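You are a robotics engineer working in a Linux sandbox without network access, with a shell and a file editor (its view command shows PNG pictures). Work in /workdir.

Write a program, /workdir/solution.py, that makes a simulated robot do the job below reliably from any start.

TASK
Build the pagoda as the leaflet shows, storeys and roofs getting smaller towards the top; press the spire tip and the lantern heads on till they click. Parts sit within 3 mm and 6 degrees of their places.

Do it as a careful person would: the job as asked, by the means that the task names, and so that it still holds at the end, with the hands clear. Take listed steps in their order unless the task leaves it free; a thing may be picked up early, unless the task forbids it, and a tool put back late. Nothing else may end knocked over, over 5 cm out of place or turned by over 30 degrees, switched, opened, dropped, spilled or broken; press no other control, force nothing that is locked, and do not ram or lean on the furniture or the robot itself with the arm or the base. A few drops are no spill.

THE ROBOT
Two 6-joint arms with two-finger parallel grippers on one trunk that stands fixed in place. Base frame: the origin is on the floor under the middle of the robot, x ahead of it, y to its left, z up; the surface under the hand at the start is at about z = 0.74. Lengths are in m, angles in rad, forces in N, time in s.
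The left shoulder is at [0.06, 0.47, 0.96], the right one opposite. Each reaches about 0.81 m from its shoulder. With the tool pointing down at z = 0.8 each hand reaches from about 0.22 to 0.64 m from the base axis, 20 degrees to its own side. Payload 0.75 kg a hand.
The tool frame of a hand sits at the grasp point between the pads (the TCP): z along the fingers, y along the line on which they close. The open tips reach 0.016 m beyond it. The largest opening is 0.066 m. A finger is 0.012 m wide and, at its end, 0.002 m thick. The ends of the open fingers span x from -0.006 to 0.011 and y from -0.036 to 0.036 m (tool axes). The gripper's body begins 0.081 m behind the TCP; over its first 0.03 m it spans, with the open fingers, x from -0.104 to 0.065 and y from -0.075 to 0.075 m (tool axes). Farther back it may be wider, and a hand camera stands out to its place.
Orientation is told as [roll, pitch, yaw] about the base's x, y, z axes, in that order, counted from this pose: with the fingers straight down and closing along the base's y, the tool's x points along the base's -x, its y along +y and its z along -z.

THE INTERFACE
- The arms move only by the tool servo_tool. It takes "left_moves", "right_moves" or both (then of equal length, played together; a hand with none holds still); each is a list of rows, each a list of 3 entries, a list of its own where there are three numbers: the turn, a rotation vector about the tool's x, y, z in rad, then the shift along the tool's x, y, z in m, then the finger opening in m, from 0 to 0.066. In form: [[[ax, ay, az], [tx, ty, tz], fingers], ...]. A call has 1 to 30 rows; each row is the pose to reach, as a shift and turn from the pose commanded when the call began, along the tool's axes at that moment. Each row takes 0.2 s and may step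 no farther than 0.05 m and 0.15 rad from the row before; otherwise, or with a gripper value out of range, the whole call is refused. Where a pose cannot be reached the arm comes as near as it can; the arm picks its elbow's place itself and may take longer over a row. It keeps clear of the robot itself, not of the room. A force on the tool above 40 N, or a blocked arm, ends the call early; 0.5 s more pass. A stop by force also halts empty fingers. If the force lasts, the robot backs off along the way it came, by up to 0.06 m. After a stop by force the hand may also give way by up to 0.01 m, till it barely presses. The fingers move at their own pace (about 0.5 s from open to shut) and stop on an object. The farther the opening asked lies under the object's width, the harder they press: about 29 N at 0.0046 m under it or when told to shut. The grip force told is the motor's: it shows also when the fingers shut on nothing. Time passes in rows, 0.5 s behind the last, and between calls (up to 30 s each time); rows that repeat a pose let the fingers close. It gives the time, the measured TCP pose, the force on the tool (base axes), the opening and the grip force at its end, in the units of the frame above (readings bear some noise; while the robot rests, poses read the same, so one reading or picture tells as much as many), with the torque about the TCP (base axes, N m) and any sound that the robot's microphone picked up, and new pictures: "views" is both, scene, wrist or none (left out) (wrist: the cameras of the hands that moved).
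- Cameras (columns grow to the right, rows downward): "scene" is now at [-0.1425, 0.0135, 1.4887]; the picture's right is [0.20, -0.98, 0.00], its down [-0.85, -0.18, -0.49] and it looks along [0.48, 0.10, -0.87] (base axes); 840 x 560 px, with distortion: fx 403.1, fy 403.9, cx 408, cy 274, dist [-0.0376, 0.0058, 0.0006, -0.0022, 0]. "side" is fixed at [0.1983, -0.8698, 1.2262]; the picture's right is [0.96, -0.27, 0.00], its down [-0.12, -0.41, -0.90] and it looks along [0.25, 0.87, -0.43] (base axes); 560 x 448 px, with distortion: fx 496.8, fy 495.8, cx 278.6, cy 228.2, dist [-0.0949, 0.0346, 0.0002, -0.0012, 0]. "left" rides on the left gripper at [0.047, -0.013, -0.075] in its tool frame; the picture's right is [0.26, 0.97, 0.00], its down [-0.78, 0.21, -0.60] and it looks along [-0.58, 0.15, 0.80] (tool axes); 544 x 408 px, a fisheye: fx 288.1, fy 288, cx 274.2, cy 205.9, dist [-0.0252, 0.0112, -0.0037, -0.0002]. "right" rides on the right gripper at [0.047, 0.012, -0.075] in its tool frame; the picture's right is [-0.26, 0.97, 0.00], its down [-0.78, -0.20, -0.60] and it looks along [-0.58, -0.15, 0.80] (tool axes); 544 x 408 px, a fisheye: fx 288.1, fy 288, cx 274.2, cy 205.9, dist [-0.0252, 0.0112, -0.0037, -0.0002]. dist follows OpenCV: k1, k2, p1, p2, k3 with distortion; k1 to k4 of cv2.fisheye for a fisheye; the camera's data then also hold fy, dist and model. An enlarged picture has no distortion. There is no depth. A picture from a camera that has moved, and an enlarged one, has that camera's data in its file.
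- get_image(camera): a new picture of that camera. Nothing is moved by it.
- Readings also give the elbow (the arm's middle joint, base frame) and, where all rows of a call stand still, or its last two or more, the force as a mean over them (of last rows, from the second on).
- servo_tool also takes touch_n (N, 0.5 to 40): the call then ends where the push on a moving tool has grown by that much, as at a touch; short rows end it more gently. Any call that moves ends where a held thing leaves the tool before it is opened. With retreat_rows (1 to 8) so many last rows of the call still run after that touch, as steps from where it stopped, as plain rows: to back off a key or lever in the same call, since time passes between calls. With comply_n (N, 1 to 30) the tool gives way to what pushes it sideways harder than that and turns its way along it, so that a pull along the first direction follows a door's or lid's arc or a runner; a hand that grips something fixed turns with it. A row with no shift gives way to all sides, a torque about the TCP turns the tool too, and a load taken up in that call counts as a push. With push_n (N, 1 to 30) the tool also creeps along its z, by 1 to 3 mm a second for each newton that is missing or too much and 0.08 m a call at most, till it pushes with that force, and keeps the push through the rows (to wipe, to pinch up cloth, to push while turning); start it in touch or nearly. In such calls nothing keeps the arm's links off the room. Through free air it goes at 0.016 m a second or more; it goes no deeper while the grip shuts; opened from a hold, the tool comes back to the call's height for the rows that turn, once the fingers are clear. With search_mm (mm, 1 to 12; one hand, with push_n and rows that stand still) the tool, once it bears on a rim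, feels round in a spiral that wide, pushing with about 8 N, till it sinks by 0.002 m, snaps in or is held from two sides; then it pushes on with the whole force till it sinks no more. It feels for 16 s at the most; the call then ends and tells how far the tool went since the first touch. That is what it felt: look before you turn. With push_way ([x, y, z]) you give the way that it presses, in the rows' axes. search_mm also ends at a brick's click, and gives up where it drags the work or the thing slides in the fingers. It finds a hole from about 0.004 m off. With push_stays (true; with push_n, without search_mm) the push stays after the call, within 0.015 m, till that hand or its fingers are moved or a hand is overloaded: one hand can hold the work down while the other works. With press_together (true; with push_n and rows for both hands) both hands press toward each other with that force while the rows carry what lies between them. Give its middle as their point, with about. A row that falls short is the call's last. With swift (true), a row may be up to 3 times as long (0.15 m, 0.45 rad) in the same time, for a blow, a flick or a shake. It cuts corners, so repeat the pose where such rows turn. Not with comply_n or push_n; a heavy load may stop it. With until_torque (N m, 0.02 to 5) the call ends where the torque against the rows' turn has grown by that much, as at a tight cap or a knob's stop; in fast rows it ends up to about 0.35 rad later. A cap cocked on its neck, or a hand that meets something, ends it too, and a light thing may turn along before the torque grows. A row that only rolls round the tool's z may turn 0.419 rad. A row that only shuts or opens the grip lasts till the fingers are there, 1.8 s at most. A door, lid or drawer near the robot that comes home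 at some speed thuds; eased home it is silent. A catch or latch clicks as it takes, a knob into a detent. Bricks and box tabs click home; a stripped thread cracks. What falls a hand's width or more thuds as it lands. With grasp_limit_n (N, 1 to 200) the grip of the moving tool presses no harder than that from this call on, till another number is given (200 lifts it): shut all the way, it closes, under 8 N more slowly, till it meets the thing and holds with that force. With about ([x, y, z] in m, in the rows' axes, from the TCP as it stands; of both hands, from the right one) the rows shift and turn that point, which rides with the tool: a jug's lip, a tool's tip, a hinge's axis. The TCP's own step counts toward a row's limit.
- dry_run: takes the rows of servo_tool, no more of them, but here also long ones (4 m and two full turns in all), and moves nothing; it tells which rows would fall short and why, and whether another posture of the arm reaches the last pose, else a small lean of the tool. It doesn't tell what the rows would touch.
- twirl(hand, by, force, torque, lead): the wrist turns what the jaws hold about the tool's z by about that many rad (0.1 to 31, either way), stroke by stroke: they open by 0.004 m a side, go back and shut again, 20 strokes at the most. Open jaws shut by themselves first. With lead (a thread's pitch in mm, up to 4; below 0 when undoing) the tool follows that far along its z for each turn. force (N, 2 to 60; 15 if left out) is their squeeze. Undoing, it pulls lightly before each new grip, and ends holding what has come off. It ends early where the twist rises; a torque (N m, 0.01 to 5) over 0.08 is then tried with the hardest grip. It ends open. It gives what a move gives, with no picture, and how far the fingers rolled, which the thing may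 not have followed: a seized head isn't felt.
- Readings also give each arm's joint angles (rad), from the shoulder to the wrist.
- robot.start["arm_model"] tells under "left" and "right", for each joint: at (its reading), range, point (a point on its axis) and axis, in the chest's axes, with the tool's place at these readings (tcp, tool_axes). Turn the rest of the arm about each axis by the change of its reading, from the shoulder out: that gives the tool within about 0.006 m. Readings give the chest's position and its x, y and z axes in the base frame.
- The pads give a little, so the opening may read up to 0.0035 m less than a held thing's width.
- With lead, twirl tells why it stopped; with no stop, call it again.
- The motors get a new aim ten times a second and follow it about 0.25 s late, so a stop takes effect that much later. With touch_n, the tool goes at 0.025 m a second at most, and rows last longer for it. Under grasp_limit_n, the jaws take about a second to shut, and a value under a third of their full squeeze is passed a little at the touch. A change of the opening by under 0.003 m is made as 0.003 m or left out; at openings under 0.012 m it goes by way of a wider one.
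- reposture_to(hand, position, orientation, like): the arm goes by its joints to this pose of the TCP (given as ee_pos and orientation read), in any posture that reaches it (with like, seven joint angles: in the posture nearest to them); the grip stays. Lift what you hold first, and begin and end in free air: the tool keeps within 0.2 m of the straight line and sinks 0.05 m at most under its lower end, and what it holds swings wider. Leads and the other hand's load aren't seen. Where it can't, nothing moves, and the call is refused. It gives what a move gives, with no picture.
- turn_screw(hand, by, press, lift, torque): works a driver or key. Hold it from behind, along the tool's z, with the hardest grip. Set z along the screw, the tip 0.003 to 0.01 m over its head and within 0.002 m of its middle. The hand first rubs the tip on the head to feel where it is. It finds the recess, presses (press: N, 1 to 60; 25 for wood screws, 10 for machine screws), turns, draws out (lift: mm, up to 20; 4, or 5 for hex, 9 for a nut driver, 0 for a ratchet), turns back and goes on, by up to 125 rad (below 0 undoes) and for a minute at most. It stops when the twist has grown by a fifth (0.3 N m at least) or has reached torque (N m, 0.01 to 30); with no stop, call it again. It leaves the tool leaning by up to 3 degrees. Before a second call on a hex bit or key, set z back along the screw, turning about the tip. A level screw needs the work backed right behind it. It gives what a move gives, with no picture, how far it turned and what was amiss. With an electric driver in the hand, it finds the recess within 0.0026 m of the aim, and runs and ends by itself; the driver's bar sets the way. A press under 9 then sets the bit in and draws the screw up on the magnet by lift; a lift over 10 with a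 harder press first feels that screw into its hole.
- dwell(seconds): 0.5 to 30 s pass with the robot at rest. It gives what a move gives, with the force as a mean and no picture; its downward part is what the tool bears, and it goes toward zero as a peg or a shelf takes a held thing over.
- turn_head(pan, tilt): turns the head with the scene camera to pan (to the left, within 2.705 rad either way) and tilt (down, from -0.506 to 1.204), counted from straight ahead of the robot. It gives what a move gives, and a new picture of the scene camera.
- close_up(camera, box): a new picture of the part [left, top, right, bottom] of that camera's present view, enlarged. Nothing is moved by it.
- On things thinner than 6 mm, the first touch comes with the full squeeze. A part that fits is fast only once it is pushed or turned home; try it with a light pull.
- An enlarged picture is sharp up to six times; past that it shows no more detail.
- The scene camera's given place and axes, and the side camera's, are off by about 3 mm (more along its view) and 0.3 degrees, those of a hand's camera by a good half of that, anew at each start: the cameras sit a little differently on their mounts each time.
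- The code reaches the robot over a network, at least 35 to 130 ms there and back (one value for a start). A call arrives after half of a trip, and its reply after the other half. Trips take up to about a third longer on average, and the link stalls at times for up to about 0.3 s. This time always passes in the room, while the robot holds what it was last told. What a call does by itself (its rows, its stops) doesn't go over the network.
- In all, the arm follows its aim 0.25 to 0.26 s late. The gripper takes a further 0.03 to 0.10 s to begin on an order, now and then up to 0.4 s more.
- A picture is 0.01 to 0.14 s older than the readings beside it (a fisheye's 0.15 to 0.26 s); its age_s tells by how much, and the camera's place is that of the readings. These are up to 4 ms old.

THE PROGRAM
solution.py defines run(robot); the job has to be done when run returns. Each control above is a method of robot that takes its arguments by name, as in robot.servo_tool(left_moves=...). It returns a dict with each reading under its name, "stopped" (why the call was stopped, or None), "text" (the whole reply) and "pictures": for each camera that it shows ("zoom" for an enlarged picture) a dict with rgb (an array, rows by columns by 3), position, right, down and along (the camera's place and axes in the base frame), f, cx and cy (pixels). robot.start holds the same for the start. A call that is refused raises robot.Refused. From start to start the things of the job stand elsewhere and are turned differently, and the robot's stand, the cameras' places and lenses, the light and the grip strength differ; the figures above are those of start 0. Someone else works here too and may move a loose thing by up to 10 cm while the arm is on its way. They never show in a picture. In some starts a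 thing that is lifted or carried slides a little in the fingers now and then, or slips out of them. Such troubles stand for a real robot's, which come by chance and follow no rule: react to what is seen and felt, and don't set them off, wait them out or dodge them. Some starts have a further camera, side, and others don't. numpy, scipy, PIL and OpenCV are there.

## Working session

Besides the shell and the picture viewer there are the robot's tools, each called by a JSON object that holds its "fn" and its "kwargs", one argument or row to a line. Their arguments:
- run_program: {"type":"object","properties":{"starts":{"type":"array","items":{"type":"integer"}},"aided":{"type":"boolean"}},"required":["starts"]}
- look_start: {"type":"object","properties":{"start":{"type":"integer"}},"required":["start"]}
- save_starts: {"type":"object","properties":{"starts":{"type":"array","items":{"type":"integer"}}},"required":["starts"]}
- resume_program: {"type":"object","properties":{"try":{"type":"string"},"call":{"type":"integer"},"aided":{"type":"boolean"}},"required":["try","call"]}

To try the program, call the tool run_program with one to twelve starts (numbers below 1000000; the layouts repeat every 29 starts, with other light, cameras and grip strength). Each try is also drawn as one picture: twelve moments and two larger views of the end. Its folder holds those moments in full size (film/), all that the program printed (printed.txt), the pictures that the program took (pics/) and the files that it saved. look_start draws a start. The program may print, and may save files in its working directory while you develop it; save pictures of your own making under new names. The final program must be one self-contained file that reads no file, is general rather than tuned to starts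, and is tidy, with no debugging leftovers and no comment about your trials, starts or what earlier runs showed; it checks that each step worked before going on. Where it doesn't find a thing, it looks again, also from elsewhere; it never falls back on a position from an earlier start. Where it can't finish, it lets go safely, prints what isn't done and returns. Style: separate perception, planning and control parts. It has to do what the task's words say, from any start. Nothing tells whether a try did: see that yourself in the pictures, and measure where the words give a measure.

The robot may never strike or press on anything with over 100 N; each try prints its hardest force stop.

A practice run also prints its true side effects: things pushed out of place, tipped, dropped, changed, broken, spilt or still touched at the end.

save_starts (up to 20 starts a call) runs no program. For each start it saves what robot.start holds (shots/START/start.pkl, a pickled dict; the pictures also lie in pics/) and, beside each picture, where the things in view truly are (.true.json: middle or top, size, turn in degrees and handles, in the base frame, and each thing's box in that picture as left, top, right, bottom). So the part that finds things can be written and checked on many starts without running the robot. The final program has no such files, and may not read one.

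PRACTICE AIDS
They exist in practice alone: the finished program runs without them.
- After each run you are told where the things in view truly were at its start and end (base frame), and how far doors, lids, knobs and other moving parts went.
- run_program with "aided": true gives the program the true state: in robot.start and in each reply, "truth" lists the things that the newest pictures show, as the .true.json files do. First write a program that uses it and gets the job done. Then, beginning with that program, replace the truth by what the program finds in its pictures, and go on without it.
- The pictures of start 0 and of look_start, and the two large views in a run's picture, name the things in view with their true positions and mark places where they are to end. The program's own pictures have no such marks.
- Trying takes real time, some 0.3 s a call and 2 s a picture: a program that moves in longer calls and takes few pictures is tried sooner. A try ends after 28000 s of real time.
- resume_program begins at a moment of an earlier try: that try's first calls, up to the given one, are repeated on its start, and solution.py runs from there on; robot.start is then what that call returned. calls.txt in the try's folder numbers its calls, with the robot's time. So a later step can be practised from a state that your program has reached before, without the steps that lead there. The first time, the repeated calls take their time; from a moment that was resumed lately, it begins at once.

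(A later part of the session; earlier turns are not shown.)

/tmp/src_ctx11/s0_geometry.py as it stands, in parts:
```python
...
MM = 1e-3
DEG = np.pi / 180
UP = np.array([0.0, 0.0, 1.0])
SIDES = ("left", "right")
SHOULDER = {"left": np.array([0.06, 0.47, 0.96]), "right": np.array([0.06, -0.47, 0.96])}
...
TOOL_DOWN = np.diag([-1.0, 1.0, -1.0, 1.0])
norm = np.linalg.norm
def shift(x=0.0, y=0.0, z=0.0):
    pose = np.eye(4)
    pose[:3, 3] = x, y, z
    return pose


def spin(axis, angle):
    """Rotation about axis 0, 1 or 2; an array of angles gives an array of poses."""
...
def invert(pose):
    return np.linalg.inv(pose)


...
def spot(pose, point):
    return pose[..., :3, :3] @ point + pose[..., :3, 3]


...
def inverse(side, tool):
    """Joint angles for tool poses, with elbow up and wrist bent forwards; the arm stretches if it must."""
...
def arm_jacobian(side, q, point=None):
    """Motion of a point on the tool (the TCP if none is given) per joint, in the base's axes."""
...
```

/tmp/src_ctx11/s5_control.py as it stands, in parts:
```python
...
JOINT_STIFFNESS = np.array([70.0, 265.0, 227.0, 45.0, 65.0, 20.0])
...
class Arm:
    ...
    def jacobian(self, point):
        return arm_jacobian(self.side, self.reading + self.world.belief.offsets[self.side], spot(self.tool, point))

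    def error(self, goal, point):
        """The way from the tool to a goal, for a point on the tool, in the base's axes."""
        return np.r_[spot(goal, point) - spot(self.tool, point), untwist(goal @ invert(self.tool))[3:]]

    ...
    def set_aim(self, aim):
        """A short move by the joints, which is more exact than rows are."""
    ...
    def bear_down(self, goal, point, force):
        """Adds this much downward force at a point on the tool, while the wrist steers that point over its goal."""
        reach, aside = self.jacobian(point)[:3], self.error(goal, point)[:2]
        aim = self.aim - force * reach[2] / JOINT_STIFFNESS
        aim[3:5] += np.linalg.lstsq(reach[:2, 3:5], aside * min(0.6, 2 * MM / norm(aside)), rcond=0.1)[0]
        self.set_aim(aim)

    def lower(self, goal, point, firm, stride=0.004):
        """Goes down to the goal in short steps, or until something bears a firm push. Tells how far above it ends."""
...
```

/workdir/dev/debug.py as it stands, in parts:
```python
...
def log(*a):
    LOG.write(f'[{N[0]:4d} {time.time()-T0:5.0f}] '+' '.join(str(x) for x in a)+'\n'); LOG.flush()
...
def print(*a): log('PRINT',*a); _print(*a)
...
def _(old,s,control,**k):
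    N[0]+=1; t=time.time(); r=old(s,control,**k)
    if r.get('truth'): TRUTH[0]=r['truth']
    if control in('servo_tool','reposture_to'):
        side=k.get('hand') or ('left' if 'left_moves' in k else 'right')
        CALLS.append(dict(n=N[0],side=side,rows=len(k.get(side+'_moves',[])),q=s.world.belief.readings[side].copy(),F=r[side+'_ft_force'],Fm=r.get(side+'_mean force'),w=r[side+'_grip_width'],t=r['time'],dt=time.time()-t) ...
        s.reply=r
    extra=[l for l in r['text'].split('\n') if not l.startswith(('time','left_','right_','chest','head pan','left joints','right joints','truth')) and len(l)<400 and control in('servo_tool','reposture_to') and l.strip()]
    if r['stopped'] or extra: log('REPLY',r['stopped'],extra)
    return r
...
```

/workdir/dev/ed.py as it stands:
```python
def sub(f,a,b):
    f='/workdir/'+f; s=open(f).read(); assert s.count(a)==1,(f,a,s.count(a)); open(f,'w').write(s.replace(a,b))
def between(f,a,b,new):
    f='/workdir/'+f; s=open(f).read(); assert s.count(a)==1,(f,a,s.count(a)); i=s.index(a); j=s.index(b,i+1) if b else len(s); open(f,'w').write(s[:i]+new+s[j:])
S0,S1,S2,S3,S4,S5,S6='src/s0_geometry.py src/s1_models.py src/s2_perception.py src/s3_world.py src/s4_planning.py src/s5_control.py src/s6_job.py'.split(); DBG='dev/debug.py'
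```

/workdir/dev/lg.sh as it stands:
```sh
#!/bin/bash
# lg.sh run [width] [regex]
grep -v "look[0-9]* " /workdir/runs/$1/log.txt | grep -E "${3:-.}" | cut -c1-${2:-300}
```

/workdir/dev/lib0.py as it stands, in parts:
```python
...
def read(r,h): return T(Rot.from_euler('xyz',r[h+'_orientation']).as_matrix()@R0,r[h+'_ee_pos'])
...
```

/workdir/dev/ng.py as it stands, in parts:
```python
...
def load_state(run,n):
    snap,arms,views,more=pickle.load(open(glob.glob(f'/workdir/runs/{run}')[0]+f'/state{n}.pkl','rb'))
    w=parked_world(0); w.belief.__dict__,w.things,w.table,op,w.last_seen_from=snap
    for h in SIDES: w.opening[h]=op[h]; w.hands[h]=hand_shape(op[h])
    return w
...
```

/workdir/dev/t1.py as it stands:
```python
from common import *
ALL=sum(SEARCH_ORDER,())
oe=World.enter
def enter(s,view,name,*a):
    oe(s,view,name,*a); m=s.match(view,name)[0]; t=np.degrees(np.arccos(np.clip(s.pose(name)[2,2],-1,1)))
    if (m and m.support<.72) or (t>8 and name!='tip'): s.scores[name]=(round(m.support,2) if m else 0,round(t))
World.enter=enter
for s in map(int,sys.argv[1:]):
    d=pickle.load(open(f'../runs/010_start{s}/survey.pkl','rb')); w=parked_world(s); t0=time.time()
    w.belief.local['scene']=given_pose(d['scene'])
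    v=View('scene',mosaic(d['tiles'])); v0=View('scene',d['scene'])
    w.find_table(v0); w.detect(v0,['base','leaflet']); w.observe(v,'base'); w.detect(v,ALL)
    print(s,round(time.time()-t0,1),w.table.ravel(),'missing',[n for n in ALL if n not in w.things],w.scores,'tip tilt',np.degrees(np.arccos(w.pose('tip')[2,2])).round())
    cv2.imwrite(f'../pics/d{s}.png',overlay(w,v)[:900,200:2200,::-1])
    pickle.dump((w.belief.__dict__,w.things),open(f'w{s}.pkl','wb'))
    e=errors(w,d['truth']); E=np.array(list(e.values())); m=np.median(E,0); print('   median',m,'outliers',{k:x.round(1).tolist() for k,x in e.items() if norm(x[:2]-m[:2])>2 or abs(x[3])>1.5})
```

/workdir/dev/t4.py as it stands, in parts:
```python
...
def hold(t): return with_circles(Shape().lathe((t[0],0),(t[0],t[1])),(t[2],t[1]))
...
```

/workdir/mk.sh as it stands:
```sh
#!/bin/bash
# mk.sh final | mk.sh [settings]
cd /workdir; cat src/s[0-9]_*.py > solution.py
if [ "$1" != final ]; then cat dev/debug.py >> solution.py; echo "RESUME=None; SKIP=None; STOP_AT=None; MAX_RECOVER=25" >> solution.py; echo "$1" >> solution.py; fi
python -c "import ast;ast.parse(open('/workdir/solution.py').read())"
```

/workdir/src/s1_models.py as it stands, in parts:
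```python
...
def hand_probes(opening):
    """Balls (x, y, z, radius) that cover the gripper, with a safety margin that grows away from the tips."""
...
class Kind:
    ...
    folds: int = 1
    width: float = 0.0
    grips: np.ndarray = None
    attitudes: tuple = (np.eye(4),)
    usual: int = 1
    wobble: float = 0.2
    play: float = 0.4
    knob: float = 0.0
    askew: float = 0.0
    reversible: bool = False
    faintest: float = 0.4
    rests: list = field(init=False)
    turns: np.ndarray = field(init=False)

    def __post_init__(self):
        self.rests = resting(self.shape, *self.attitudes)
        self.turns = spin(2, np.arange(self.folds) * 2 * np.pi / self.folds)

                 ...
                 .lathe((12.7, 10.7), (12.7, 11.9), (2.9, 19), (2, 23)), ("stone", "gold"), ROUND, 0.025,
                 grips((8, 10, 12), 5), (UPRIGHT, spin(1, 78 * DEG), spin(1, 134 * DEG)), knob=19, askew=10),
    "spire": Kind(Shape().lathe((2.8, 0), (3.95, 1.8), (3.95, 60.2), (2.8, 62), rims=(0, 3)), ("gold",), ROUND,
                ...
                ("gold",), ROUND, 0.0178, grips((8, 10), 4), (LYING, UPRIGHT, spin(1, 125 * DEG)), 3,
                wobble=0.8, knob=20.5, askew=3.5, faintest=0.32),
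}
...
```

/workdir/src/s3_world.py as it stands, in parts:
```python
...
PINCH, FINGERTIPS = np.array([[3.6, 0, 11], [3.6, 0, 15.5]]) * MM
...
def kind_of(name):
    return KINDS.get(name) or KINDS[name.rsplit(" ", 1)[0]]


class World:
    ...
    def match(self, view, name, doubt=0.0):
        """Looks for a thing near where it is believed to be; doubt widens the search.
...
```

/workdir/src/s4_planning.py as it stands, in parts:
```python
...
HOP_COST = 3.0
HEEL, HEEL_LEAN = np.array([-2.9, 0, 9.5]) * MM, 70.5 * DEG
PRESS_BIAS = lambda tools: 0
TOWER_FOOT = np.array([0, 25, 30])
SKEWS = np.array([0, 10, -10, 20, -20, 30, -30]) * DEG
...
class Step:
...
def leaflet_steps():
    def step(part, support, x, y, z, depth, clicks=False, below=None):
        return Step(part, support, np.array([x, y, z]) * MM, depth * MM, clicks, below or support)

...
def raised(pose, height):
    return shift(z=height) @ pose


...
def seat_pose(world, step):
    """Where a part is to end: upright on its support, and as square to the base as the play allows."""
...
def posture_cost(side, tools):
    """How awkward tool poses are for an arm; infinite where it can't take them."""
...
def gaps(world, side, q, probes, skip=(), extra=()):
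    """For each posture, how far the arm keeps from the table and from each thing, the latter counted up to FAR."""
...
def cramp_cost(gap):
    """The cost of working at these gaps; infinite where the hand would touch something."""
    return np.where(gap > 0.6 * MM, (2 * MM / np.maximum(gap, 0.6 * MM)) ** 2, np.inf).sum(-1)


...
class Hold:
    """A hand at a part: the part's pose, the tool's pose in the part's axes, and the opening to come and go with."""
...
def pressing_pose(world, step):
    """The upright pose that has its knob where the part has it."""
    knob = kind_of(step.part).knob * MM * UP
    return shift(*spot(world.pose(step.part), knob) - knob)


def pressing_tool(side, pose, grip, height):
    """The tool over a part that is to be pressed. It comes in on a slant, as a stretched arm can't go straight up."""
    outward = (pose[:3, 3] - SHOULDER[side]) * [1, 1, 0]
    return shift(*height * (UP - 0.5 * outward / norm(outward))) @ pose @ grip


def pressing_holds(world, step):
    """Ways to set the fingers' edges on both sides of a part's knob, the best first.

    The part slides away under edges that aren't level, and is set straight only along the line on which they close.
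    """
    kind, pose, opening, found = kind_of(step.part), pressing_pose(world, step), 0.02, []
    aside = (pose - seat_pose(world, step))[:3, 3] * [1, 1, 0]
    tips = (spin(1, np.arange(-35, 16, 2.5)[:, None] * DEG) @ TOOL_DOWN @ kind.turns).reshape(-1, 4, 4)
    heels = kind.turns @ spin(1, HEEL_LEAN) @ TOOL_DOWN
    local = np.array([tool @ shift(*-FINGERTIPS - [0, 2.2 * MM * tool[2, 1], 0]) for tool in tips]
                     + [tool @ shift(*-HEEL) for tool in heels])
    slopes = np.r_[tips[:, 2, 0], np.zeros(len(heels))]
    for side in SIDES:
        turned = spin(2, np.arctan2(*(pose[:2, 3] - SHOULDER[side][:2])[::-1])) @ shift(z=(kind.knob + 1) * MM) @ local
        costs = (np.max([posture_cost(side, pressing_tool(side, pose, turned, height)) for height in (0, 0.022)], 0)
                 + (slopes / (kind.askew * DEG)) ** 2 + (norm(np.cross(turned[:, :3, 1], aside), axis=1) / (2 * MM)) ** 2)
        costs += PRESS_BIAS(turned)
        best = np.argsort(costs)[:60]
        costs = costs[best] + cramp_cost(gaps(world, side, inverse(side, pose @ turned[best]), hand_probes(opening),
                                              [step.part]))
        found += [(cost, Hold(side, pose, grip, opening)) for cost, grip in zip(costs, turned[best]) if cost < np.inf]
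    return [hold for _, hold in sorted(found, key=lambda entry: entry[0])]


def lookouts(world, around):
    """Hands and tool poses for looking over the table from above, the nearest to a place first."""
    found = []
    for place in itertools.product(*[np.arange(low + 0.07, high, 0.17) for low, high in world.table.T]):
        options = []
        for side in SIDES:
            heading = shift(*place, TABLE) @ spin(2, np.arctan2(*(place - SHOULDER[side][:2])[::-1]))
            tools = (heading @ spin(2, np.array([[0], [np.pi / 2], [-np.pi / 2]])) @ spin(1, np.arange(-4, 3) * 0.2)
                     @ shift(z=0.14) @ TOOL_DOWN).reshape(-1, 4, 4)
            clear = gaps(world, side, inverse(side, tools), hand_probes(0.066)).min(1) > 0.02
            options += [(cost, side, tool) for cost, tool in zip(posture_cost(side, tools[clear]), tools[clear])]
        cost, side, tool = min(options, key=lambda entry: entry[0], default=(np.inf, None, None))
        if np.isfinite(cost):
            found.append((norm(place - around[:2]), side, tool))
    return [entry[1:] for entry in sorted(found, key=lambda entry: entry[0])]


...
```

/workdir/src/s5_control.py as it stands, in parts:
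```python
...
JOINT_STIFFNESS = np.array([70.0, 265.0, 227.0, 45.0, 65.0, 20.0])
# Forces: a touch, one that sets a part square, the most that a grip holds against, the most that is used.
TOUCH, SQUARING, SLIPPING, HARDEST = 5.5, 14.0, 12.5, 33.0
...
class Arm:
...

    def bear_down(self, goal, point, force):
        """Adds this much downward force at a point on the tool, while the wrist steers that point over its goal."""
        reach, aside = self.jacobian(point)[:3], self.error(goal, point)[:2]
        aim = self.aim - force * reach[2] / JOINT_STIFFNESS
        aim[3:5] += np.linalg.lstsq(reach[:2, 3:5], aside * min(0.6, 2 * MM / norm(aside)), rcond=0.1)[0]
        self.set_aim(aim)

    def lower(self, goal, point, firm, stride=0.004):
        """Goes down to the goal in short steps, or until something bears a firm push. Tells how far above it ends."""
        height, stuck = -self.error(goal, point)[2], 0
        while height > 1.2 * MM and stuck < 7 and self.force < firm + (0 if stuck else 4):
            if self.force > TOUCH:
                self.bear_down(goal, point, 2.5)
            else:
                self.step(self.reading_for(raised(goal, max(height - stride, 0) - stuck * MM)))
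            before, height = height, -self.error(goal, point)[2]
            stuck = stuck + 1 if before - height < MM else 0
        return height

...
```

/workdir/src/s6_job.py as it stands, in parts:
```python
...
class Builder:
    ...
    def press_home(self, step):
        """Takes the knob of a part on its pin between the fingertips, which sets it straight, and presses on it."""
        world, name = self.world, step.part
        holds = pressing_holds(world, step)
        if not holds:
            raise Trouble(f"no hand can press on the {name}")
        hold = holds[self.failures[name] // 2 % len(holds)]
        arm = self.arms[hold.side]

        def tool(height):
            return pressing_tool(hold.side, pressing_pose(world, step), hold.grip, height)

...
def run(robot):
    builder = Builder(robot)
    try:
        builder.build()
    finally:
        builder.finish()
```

View /workdir/pics/x.png

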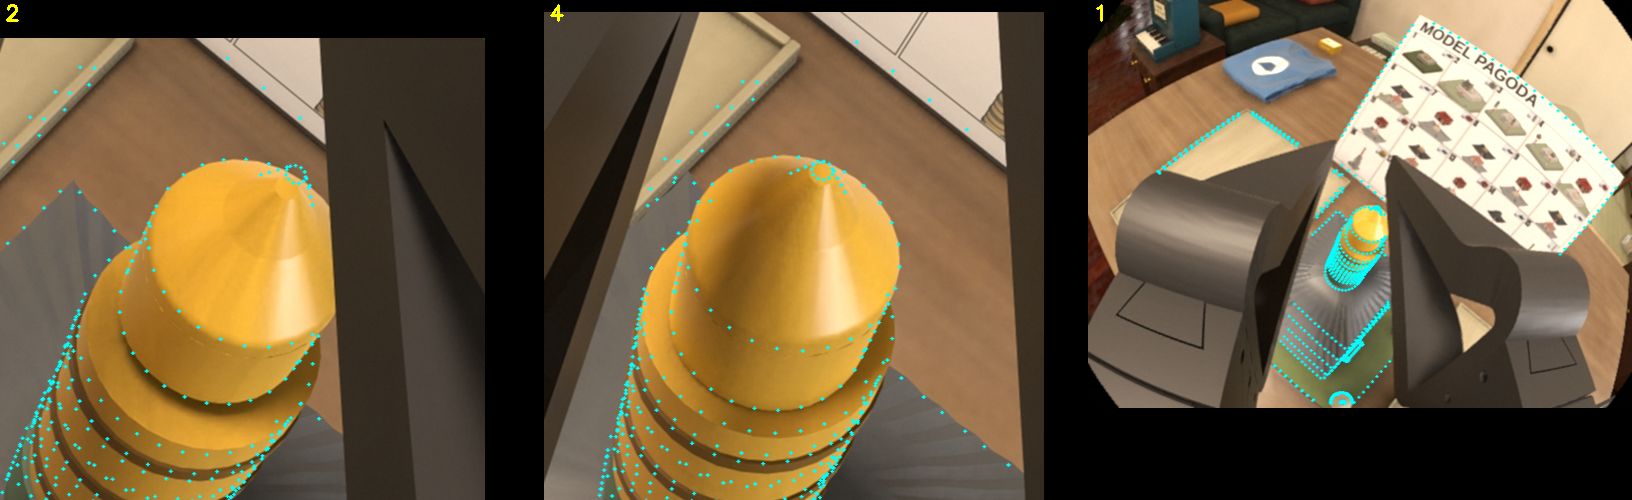

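```bash
cd /workdir; python - <<'E'
exec(open('/workdir/dev/ed.py').read())
between(S4,"def pressing_tool(","def lookouts(",'''def pressing_holds(world, step):
    """Ways to set the fingers' edges on both sides of a part's knob, the best first.

    The part may slide away under edges that aren't level, and is set straight only along the line on which they close.
    Where there is room for a hand on its side, the fingers' long edges press; elsewhere their tips.
    """
    kind, pose, opening, found = kind_of(step.part), pressing_pose(world, step), 0.02, []
    aside = (pose - seat_pose(world, step))[:3, 3] * [1, 1, 0]
    edges = kind.turns @ spin(1, EDGE_LEAN) @ TOOL_DOWN @ shift(*-EDGE)
    tips = (spin(1, np.arange(-35, 16, 5)[:, None] * DEG) @ TOOL_DOWN @ kind.turns).reshape(-1, 4, 4)
    local = shift(z=(kind.knob + 1) * MM) @ np.vstack([edges, tips @ shift(*-FINGERTIPS)])
    handicap = np.r_[np.zeros(len(edges)), 8 + (tips[:, 2, 0] / 0.25) ** 2]
    for side in SIDES:
        turned = spin(2, np.arctan2(*(pose[:2, 3] - SHOULDER[side][:2])[::-1])) @ local
        tools = pose @ turned
        costs = (handicap + np.maximum(posture_cost(side, tools), posture_cost(side, raised(tools, 0.02)))
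                 + (norm(np.cross(tools[:, :3, 1], aside), axis=1) / (2 * MM)) ** 2
                 + cramp_cost(gaps(world, side, inverse(side, tools), hand_probes(opening), [step.part])))
        found += [(cost, Hold(side, pose, grip, opening)) for cost, grip in zip(costs, turned) if np.isfinite(cost)]
    return [hold for _, hold in sorted(found, key=lambda entry: entry[0])]


''')
sub(S4,"HEEL, HEEL_LEAN = np.array([-2.9, 0, 9.5]) * MM, 70.5 * DEG\nPRESS_BIAS = lambda tools: 0\n","EDGE, EDGE_LEAN = np.array([-2.9, 0, 9.5]) * MM, 70.5 * DEG  # on the fingers' long edges, which are level at this lean\n")
sub(S1,"    askew: float = 0.0\n","")
sub(S1,"knob=19, askew=10),","knob=19),")
sub(S1,"knob=20.5, askew=3.5, faintest","knob=20.5, faintest")
sub(S6,"return pressing_tool(hold.side, pressing_pose(world, step), hold.grip, height)","return raised(pressing_pose(world, step), height) @ hold.grip")
sub(S6,"between the fingertips, which sets it straight","between the fingers, which sets it straight")
between(S5,"    def bear_down(","    def lower(",'''    def bear_down(self, goal, point, force):
        """Adds this much downward force at a point on the tool, and steers that point over its goal."""
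        reach, aside = self.jacobian(point)[:3], self.error(goal, point)[:3] * [1, 1, 0]
        steering = STEERING * (np.linalg.pinv(reach * STEERING) @ aside) * min(0.6, 2 * MM / norm(aside))
        self.set_aim(self.aim + steering - force * reach[2] / JOINT_STIFFNESS)

''')
sub(S5,"# Forces: a touch","STEERING = np.array([0.05, 0.15, 0.15, 1.0, 1.0, 0.0])  # small corrections are left to the wrist, which sticks least\n# Forces: a touch")
E
cat > /tmp/t.py <<'E'
exec(open('/workdir/dev/ng.py').read().split("if __name__")[0])
import re
for d in sorted(glob.glob('/workdir/runs/031_start*')):
    seen=set()
    for l in open(d+'/log.txt'):
        if (m:=re.match(r'\[ *(\d+).*PRESS (.*)',l)) and m[2] not in seen:
            seen.add(m[2]); w=load_state(d.split('/')[-1],m[1]); step=[s for s in leaflet_steps() if s.part==m[2]][0]
            t=time.time(); H=pressing_holds(w,step); h=H[0]; T=h.pose@h.grip; q=inverse(h.side,T)
            p=spot(invert(h.grip),(kind_of(m[2]).knob+1)*MM*UP); J=arm_jacobian(h.side,q,spot(T,p))[:3]; S=STEERING[:,None]*np.linalg.pinv(J*STEERING)
            print(d[-7:],m[2],'%.1fs'%(time.time()-t),len(H),h.side[0],np.degrees(np.arcsin(T[2,:2])).round(),q.round(2),'mrad/mm',abs(S[:,:2]).max(1).round(1))
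E
python /tmp/t.py
```

```text
_start0 head 1 0.1s 264 r [0. 0.] [ 0.83  0.9   0.95  0.    1.29 -0.78] mrad/mm [0.  0.  0.1 3.5 3.3 0. ]
_start0 tip 0.1s 211 l [70.  0.] [-1.3   0.48  1.39  1.28  1.33  1.34] mrad/mm [0.8 2.6 1.1 8.8 4.6 0. ]
_start1 head 1 0.1s 210 l [-15.   0.] [-0.8   0.96  0.86  0.    1.06  0.  ] mrad/mm [0.  0.3 0.  3.7 3.7 0. ]
_start1 head 2 0.1s 210 l [0. 0.] [-0.66  0.79  1.16  0.    1.19  0.52] mrad/mm [0.  0.  0.1 3.9 3.6 0. ]
_start1 tip 0.1s 188 l [70.  0.] [-0.48  0.58  1.22 -1.21  1.61 -1.31] mrad/mm [0.7 1.9 1.3 7.  4.4 0. ]
start12 head 1 0.1s 147 l [0. 0.] [-0.52  0.26  2.14  0.    0.74  0.52] mrad/mm [0.  0.  0.1 5.8 3.8 0. ]
start12 head 2 0.0s 189 l [0. 0.] [-0.77  0.44  1.81  0.    0.89 -0.78] mrad/mm [0.  0.  0.1 4.2 3.2 0. ]
start13 head 1 0.0s 309 l [0. 0.] [-0.86  0.7   1.33  0.    1.11 -0.78] mrad/mm [0.  0.  0.1 3.8 3.4 0. ]
start15 tip 0.0s 222 l [70.  0.] [-0.67 -0.1   2.21  1.61  0.81  1.14] mrad/mm [0.6 4.2 0.7 9.5 5.  0. ]
_start3 head 1 0.1s 378 l [0. 0.] [-0.98  0.76  1.24  0.    1.14  0.26] mrad/mm [0.  0.  0.1 4.1 3.7 0. ]
_start3 tip 0.0s 207 l [70.  0.] [-0.36  0.42  1.49 -1.2   1.6  -1.2 ] mrad/mm [0.8 2.  1.7 7.4 4.6 0. ]
_start4 head 2 0.1s 216 l [2. 4.] [-0.77  0.97  0.81  0.    1.27  2.09] mrad/mm [0.  0.1 0.  3.4 3.5 0. ]
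_start4 tip 0.0s 188 l [70.  0.] [-1.12  0.47  1.41  1.2   1.6   1.23] mrad/mm [0.8 1.9 1.5 7.2 4.5 0. ]
_start8 head 1 0.0s 146 l [0. 0.] [-0.55  0.12  2.34  0.    0.68 -0.  ] mrad/mm [0.  0.  0.1 6.1 3.7 0. ]
_start8 head 2 0.0s 189 l [0. 0.] [-0.81  0.34  2.    0.    0.8  -1.04] mrad/mm [0.  0.1 0.1 4.6 3.2 0. ]
```

```bash
cd /workdir/dev; timeout 550 python t1.py 1 8 14 26 2>&1 | tail -12 | cut -c1-250; cd ..; ./mk.sh ""
```

```text
1 36.3 [ 0.22  -0.58   0.995  0.71 ] missing [] {} tip tilt 90.0
   median [-4.87  -5.012  0.009 -0.178] outliers {}
8 36.1 [ 0.21  -0.37   0.995  0.93 ] missing [] {'tip': (np.float32(0.63), 90)} tip tilt 90.0
   median [-6.954  1.947  0.004  0.216] outliers {'storey 1': [-6.2, 4.3, -0.0, -0.1], 'roof 1': [-12.0, 1.9, 1.2, 0.4], 'storey 2': [-4.7, 1.8, -0.0, 0.2], 'roof 2': [-10.6, 1.0, 1.6, 0.3], 'roof 3': [-13.1, 0.4, 1.6, 0.6], 'roof 4': [-12.3, 0.4, 2.
14 34.6 [ 0.24  -0.48   0.995  0.815] missing [] {} tip tilt 90.0
   median [-1.014 -3.595  0.01   0.   ] outliers {'roof 3': [-2.6, -5.0, 1.5, -0.0]}
26 33.2 [ 0.245 -0.48   0.995  0.82 ] missing [] {} tip tilt 90.0
   median [-0.115 -1.614  0.007  0.003] outliers {'roof 3': [-2.1, -3.7, 1.4, 0.4]}
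```

{"fn": "run_program", "kwargs": {
  "starts": [31,34,43,45,46,47,48,49,42,57,29,32]
}}

```text
start 31: the simulator could not run this start; take another

start 34: the simulator could not run this start; take another

start 43: the simulator could not run this start; take another

start 45: the simulator could not run this start; take another

start 46: the program ran to its end; ended at 1474 s after 893 calls; force stops 0; side effects: none; picture: runs/034_start46/film.png
truly, at the start (base frame, m): pagoda base middle [0.374, 0.255, 0.76], turned -93.0 degrees; stone stairs middle [0.273, 0.081, 0.761], turned -83.0 degrees; first storey middle [0.511, -0.044, 0.758], turned -11.0 degrees; first roof middle [0.515, 0.446, 0.762], turned 0.0 degrees; second storey middle [0.425, 0.1, 0.758], turned -90.0 degrees; second roof middle [0.321, 0.44, 0.762], turned -100.0 degrees; third storey middle [0.425, 0.015, 0.758], turned -90.0 degrees; third roof middle [0.519, 0.59, 0.762], turned -94.0 degrees; fourth storey middle [0.498, 0.042, 0.758], turned -103.0 degrees; fourth roof middle [0.296, 0.623, 0.762], turned -73.0 degrees; fifth storey middle [0.618, -0.032, 0.752], turned -140.0 degrees; fifth roof middle [0.405, 0.599, 0.765], turned -94.0 degrees; spire middle [0.425, -0.075, 0.777], turned -90.0 degrees; spire ring middle [0.35, 0.1, 0.752], turned -90.0 degrees; spire ring middle [0.371, 0.045, 0.752], turned 96.0 degrees; spire ring middle [0.35, -0.01, 0.752], turned -90.0 degrees
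truly, at the end (base frame, m): pagoda base middle [0.375, 0.255, 0.76], turned -93.0 degrees; stone stairs middle [0.344, 0.257, 0.761], turned -93.0 degrees; first storey middle [0.4, 0.254, 0.784], turned -3.0 degrees; first roof middle [0.4, 0.254, 0.804], turned -3.0 degrees; second storey middle [0.4, 0.254, 0.821], turned -93.0 degrees; second roof middle [0.4, 0.253, 0.842], turned 177.0 degrees; third storey middle [0.4, 0.253, 0.859], turned 87.0 degrees; third roof middle [0.4, 0.253, 0.879], turned -93.0 degrees; fourth storey middle [0.4, 0.253, 0.896], turned 87.0 degrees; fourth roof middle [0.4, 0.253, 0.916], turned 177.0 degrees; fifth storey middle [0.4, 0.253, 0.933], turned 177.0 degrees; fifth roof middle [0.4, 0.253, 0.956], turned 177.0 degrees; spire middle [0.4, 0.253, 0.99], turned -16.0 degrees; spire ring middle [0.4, 0.254, 1.005], turned -72.0 degrees; spire ring middle [0.4, 0.254, 0.993], turned 108.0 degrees; spire ring middle [0.4, 0.254, 0.981], turned 82.0 degrees
The pagoda is built.
calls 893 looks 161 real 2975s cpu 257s

start 47: the program ran to its end; ended at 2787 s after 1248 calls; force stops 1, the hardest at 41 N; side effects: none; picture: runs/034_start47/film.png
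truly, at the start (base frame, m): pagoda base middle [0.413, 0.111, 0.76], turned -83.0 degrees; stone stairs middle [0.31, -0.076, 0.761], turned 135.0 degrees; first storey middle [0.55, -0.22, 0.758], turned -90.0 degrees; first roof middle [0.582, 0.302, 0.762], turned 165.0 degrees; second storey middle [0.475, -0.05, 0.758], turned -90.0 degrees; second roof middle [0.413, 0.344, 0.762], turned 10.0 degrees; third storey middle [0.475, -0.135, 0.758], turned -90.0 degrees; third roof middle [0.579, 0.446, 0.762], turned -163.0 degrees; fourth storey middle [0.675, -0.156, 0.752], turned 29.0 degrees; fourth roof middle [0.343, 0.458, 0.762], turned -90.0 degrees; fifth storey middle [0.544, -0.12, 0.758], turned -70.0 degrees; fifth roof middle [0.468, 0.596, 0.759], turned 2.0 degrees; spire middle [0.475, -0.225, 0.777], turned -90.0 degrees; spire ring middle [0.4, -0.05, 0.752], turned -90.0 degrees; spire ring middle [0.385, -0.118, 0.752], turned -130.0 degrees; spire ring middle [0.425, -0.219, 0.752], turned -136.0 degrees
truly, at the end (base frame, m): pagoda base middle [0.413, 0.111, 0.76], turned -84.0 degrees; stone stairs middle [0.382, 0.107, 0.761], turned -84.0 degrees; first storey middle [0.438, 0.114, 0.784], turned 96.0 degrees; first roof middle [0.438, 0.114, 0.804], turned 96.0 degrees; second storey middle [0.438, 0.114, 0.821], turned -84.0 degrees; second roof middle [0.438, 0.113, 0.842], turned 6.0 degrees; third storey middle [0.438, 0.113, 0.859], turned -84.0 degrees; third roof middle [0.438, 0.113, 0.879], turned -84.0 degrees; fourth storey middle [0.438, 0.113, 0.896], turned 7.0 degrees; fourth roof middle [0.438, 0.113, 0.916], turned -83.0 degrees; fifth storey middle [0.439, 0.113, 0.933], turned 97.0 degrees; fifth roof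 middle [0.439, 0.112, 0.956], turned 7.0 degrees; spire middle [0.439, 0.113, 0.99], turned -125.0 degrees; spire ring middle [0.44, 0.114, 1.005], turned -54.0 degrees; spire ring middle [0.439, 0.114, 0.993], turned -84.0 degrees; spire ring middle [0.439, 0.113, 0.981], turned -120.0 degrees
Trouble: the stairs isn't as it was.
Trouble: the left arm was stopped: stopped (left hand): the force on the tool passed its limit at 41 N (the readings are from after the stop); the commanded pose is now the measured one.
Trouble: the head 2 isn't on its seat.
Trouble: the head 2 isn't as it was.
Trouble: the head 2 isn't as it was.
Trouble: the head 2 isn't as it was.
Trouble: the head 2 isn't as it was.
Trouble: the fingers didn't close on the head 2.
Trouble: the head 2 isn't as it was.
Trouble: the head 2 isn't as it was.
Trouble: the head 2 isn't as it was.
Trouble: the storey 4 isn't as it was.
Not done: head 2.
calls 1248 looks 221 real 5486s cpu 1122s

start 48: the program ran to its end; ended at 3251 s after 1253 calls; force stops 0; side effects: none; picture: runs/034_start48/film.png
truly, at the start (base frame, m): pagoda base middle [0.444, 0.106, 0.76], turned -96.0 degrees; stone stairs middle [0.354, -0.04, 0.761], turned -45.0 degrees; first storey middle [0.649, -0.201, 0.752], turned -77.0 degrees; first roof middle [0.549, 0.274, 0.762], turned 179.0 degrees; second storey middle [0.475, -0.05, 0.758], turned -90.0 degrees; second roof middle [0.418, 0.308, 0.762], turned -90.0 degrees; third storey middle [0.475, -0.135, 0.758], turned -90.0 degrees; third roof middle [0.562, 0.441, 0.762], turned 91.0 degrees; fourth storey middle [0.637, -0.124, 0.752], turned -93.0 degrees; fourth roof middle [0.344, 0.438, 0.762], turned -8.0 degrees; fifth storey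 middle [0.563, -0.113, 0.758], turned -65.0 degrees; fifth roof middle [0.453, 0.458, 0.765], turned -90.0 degrees; spire middle [0.475, -0.225, 0.777], turned -90.0 degrees; spire ring middle [0.419, -0.066, 0.752], turned 161.0 degrees; spire ring middle [0.405, -0.131, 0.752], turned 70.0 degrees; spire ring middle [0.43, -0.223, 0.752], turned -177.0 degrees
truly, at the end (base frame, m): pagoda base middle [0.444, 0.104, 0.76], turned -95.0 degrees; stone stairs middle [0.414, 0.107, 0.761], turned -95.0 degrees; first storey middle [0.469, 0.102, 0.784], turned -6.0 degrees; first roof middle [0.469, 0.102, 0.804], turned 174.0 degrees; second storey middle [0.469, 0.102, 0.821], turned -96.0 degrees; second roof middle [0.47, 0.102, 0.842], turned 174.0 degrees; third storey middle [0.47, 0.102, 0.859], turned 84.0 degrees; third roof middle [0.469, 0.102, 0.879], turned -96.0 degrees; fourth storey middle [0.469, 0.102, 0.896], turned 84.0 degrees; fourth roof middle [0.469, 0.102, 0.916], turned 84.0 degrees; fifth storey middle [0.469, 0.103, 0.933], turned 174.0 degrees; fifth roof middle [0.469, 0.103, 0.956], turned -6.0 degrees; spire middle [0.469, 0.103, 0.99], turned -130.0 degrees; spire ring middle [0.469, 0.104, 0.993], turned -148.0 degrees; spire ring middle [0.469, 0.104, 0.981], turned 62.0 degrees; spire ring middle [0.469, 0.104, 1.005], turned 134.0 degrees
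Trouble: the tip doesn't sit right.
Trouble: no grip brings the tip to its seat.
Trouble: the tip isn't as it was.
Trouble: the tip isn't as it was.
Trouble: no grip brings the tip to its seat.
Trouble: no grip brings the tip to its seat.
Trouble: the tip isn't as it was.
Trouble: the tip isn't as it was.
Trouble: the tip isn't as it was.
Trouble: the tip isn't as it was.
Not done: tip.
calls 1253 looks 220 real 5959s cpu 1770s

start 49: the simulator could not run this start; take another

start 42: the simulator could not run this start; take another

start 57: the simulator could not run this start; take another

start 29: the simulator could not run this start; take another

start 32: the simulator could not run this start; take another
```

```bash
cd /workdir; ls -d runs/034*; for d in runs/034*; do echo $d $(ls $d | wc -l) $(wc -l < $d/log.txt 2>/dev/null); done; free -m; df -h /workdir | tail -1; du -sh runs
```

```text
runs/034_start29
runs/034_start31
runs/034_start32
runs/034_start34
runs/034_start42
runs/034_start43
runs/034_start45
runs/034_start46
runs/034_start47
runs/034_start48
runs/034_start49
runs/034_start57
runs/034_start29 4 0
runs/034_start31 5 2
runs/034_start32 5 1
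runs/034_start34 4 0
runs/034_start42 5 1
runs/034_start43 4 0
runs/034_start45 5 1
runs/034_start46 224 364
runs/034_start47 317 1432
runs/034_start48 313 496
runs/034_start49 5 1
runs/034_start57 5 1
               total        used        free      shared  buff/cache   available
Mem:            3984         306        3754          13          94        3677
Swap:              0           0           0
/dev/vda        252G   13G   70G  15% /
11G	runs
```

```bash
cd /workdir; dev/lg.sh 034_start47 520 | awk '/MOUNT head 2/{f=1} f' | head -50
```

```text
[ 272  1418] MOUNT head 2 right [345.  44. 798.] lean15 o36 q[ 1.14  0.93  0.98 -0.25  1.1  -2.02]
[ 273  1427] REPLY None ['stops so far: 1, the hardest at 41 N']
[ 276  1437] REPLY None ['stops so far: 1, the hardest at 41 N']
[ 279  1445] REPLY None ['stops so far: 1, the hardest at 41 N']
[ 280  1447] REPLY None ['stops so far: 1, the hardest at 41 N']
[ 281  1448] REPLY None ['stops so far: 1, the hardest at 41 N']
[ 282  1451] REPLY None ['stops so far: 1, the hardest at 41 N']
[ 283  1453] REPLY None ['stops so far: 1, the hardest at 41 N']
[ 284  1454] REPLY None ['stops so far: 1, the hardest at 41 N']
[ 284  1454]   approach up [2.0 0.5 1.2] [0.6 0.1 -0.2] [0.3 -0.1 -0.0] n 6 tilt [0.1 -0.1 0.2]
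[ 285  1456] REPLY None ['stops so far: 1, the hardest at 41 N']
[ 286  1458] REPLY None ['stops so far: 1, the hardest at 41 N']
[ 287  1460] REPLY None ['stops so far: 1, the hardest at 41 N']
[ 288  1462] REPLY None ['stops so far: 1, the hardest at 41 N']
[ 288  1462]   lower [0.5 0.6 -13.2]2 [0.4 0.0 -12.0]5 [0.1 -0.6 -11.5]6 [0.1 -0.2 -10.7]8 tilt [0.0 0.4 -0.3]
[ 289  1464] REPLY None ['stops so far: 1, the hardest at 41 N']
[ 290  1466] REPLY None ['stops so far: 1, the hardest at 41 N']
[ 291  1468] REPLY None ['stops so far: 1, the hardest at 41 N']
[ 292  1470] REPLY None ['stops so far: 1, the hardest at 41 N']
[ 293  1471] REPLY None ['stops so far: 1, the hardest at 41 N']
[ 293  1471]   press y16 x0 [1.14 0.93 0.97 -0.29 1.14 -2.04] [-0.4 -0.2 5.5]11 [-0.4 -0.2 5.3]13 [-0.4 -0.2 5.3]13 [-0.3 -0.2 5.3]14 [-0.3 -0.1 5.3]8
[ 294  1473] REPLY None ['stops so far: 1, the hardest at 41 N']
[ 295  1478] REPLY None ['heard: thud', 'stops so far: 1, the hardest at 41 N']
[ 296  1480] REPLY None ['stops so far: 1, the hardest at 41 N']
[ 297  1484] PRINT Trouble: the head 2 isn't on its seat.
[ 297  1484] RECOVER
[ 298  1487] REPLY None ['stops so far: 1, the hardest at 41 N']
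[ 299  1488] REPLY None ['stops so far: 1, the hardest at 41 N']
[ 300  1494] REPLY None ['stops so far: 1, the hardest at 41 N']
[ 301  1500] REPLY None ['stops so far: 1, the hardest at 41 N']
[ 302  1502] REPLY None ['stops so far: 1, the hardest at 41 N']
[ 308  1512]   seat post 2 [0.1 0.2 3.4] tilt 7.0 truth err None
[ 308  1549]   ENTER head 2 scene [318 -163 767] tilt 37 0.68
[ 308  1550] SURVEY missing [] 39s
[ 308  1551] PICK post 2 left [353.  52. 786.] lean7 o23 q[-0.92  0.73  1.41 -0.14  0.95 -2.  ]
[ 309  1582] REPLY None ['stops so far: 1, the hardest at 41 N']
[ 310  1589] REPLY None ['stops so far: 1, the hardest at 41 N']
[ 312  1594] REPLY None ['stops so far: 1, the hardest at 41 N']
[ 314  1597] REPLY None ['stops so far: 1, the hardest at 41 N']
[ 315  1599] REPLY None ['stops so far: 1, the hardest at 41 N']
[ 316  1600] REPLY None ['stops so far: 1, the hardest at 41 N']
[ 316  1600]   approach up [0.4 -0.7 -1.7] [0.4 0.1 0.9] n 3 tilt [-0.2 0.3 0.6]
[ 317  1601] REPLY None ['stops so far: 1, the hardest at 41 N']
[ 318  1602] REPLY None ['stops so far: 1, the hardest at 41 N']
[ 319  1605] REPLY None ['stops so far: 1, the hardest at 41 N']
[ 319  1605]   grasp w-1.5 [-0.4 0.3 0.6 -0.0 -0.1 0.2]
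[ 320  1609] REPLY None ['stops so far: 1, the hardest at 41 N']
[ 320  1610] MOUNT post 2 left [348.  41. 783.] lean0 o23 q[-0.98  0.79  1.3  -0.    1.06  1.  ]
[ 321  1618] REPLY None ['stops so far: 1, the hardest at 41 N']
[ 322  1622] REPLY None ['stops so far: 1, the hardest at 41 N']
```

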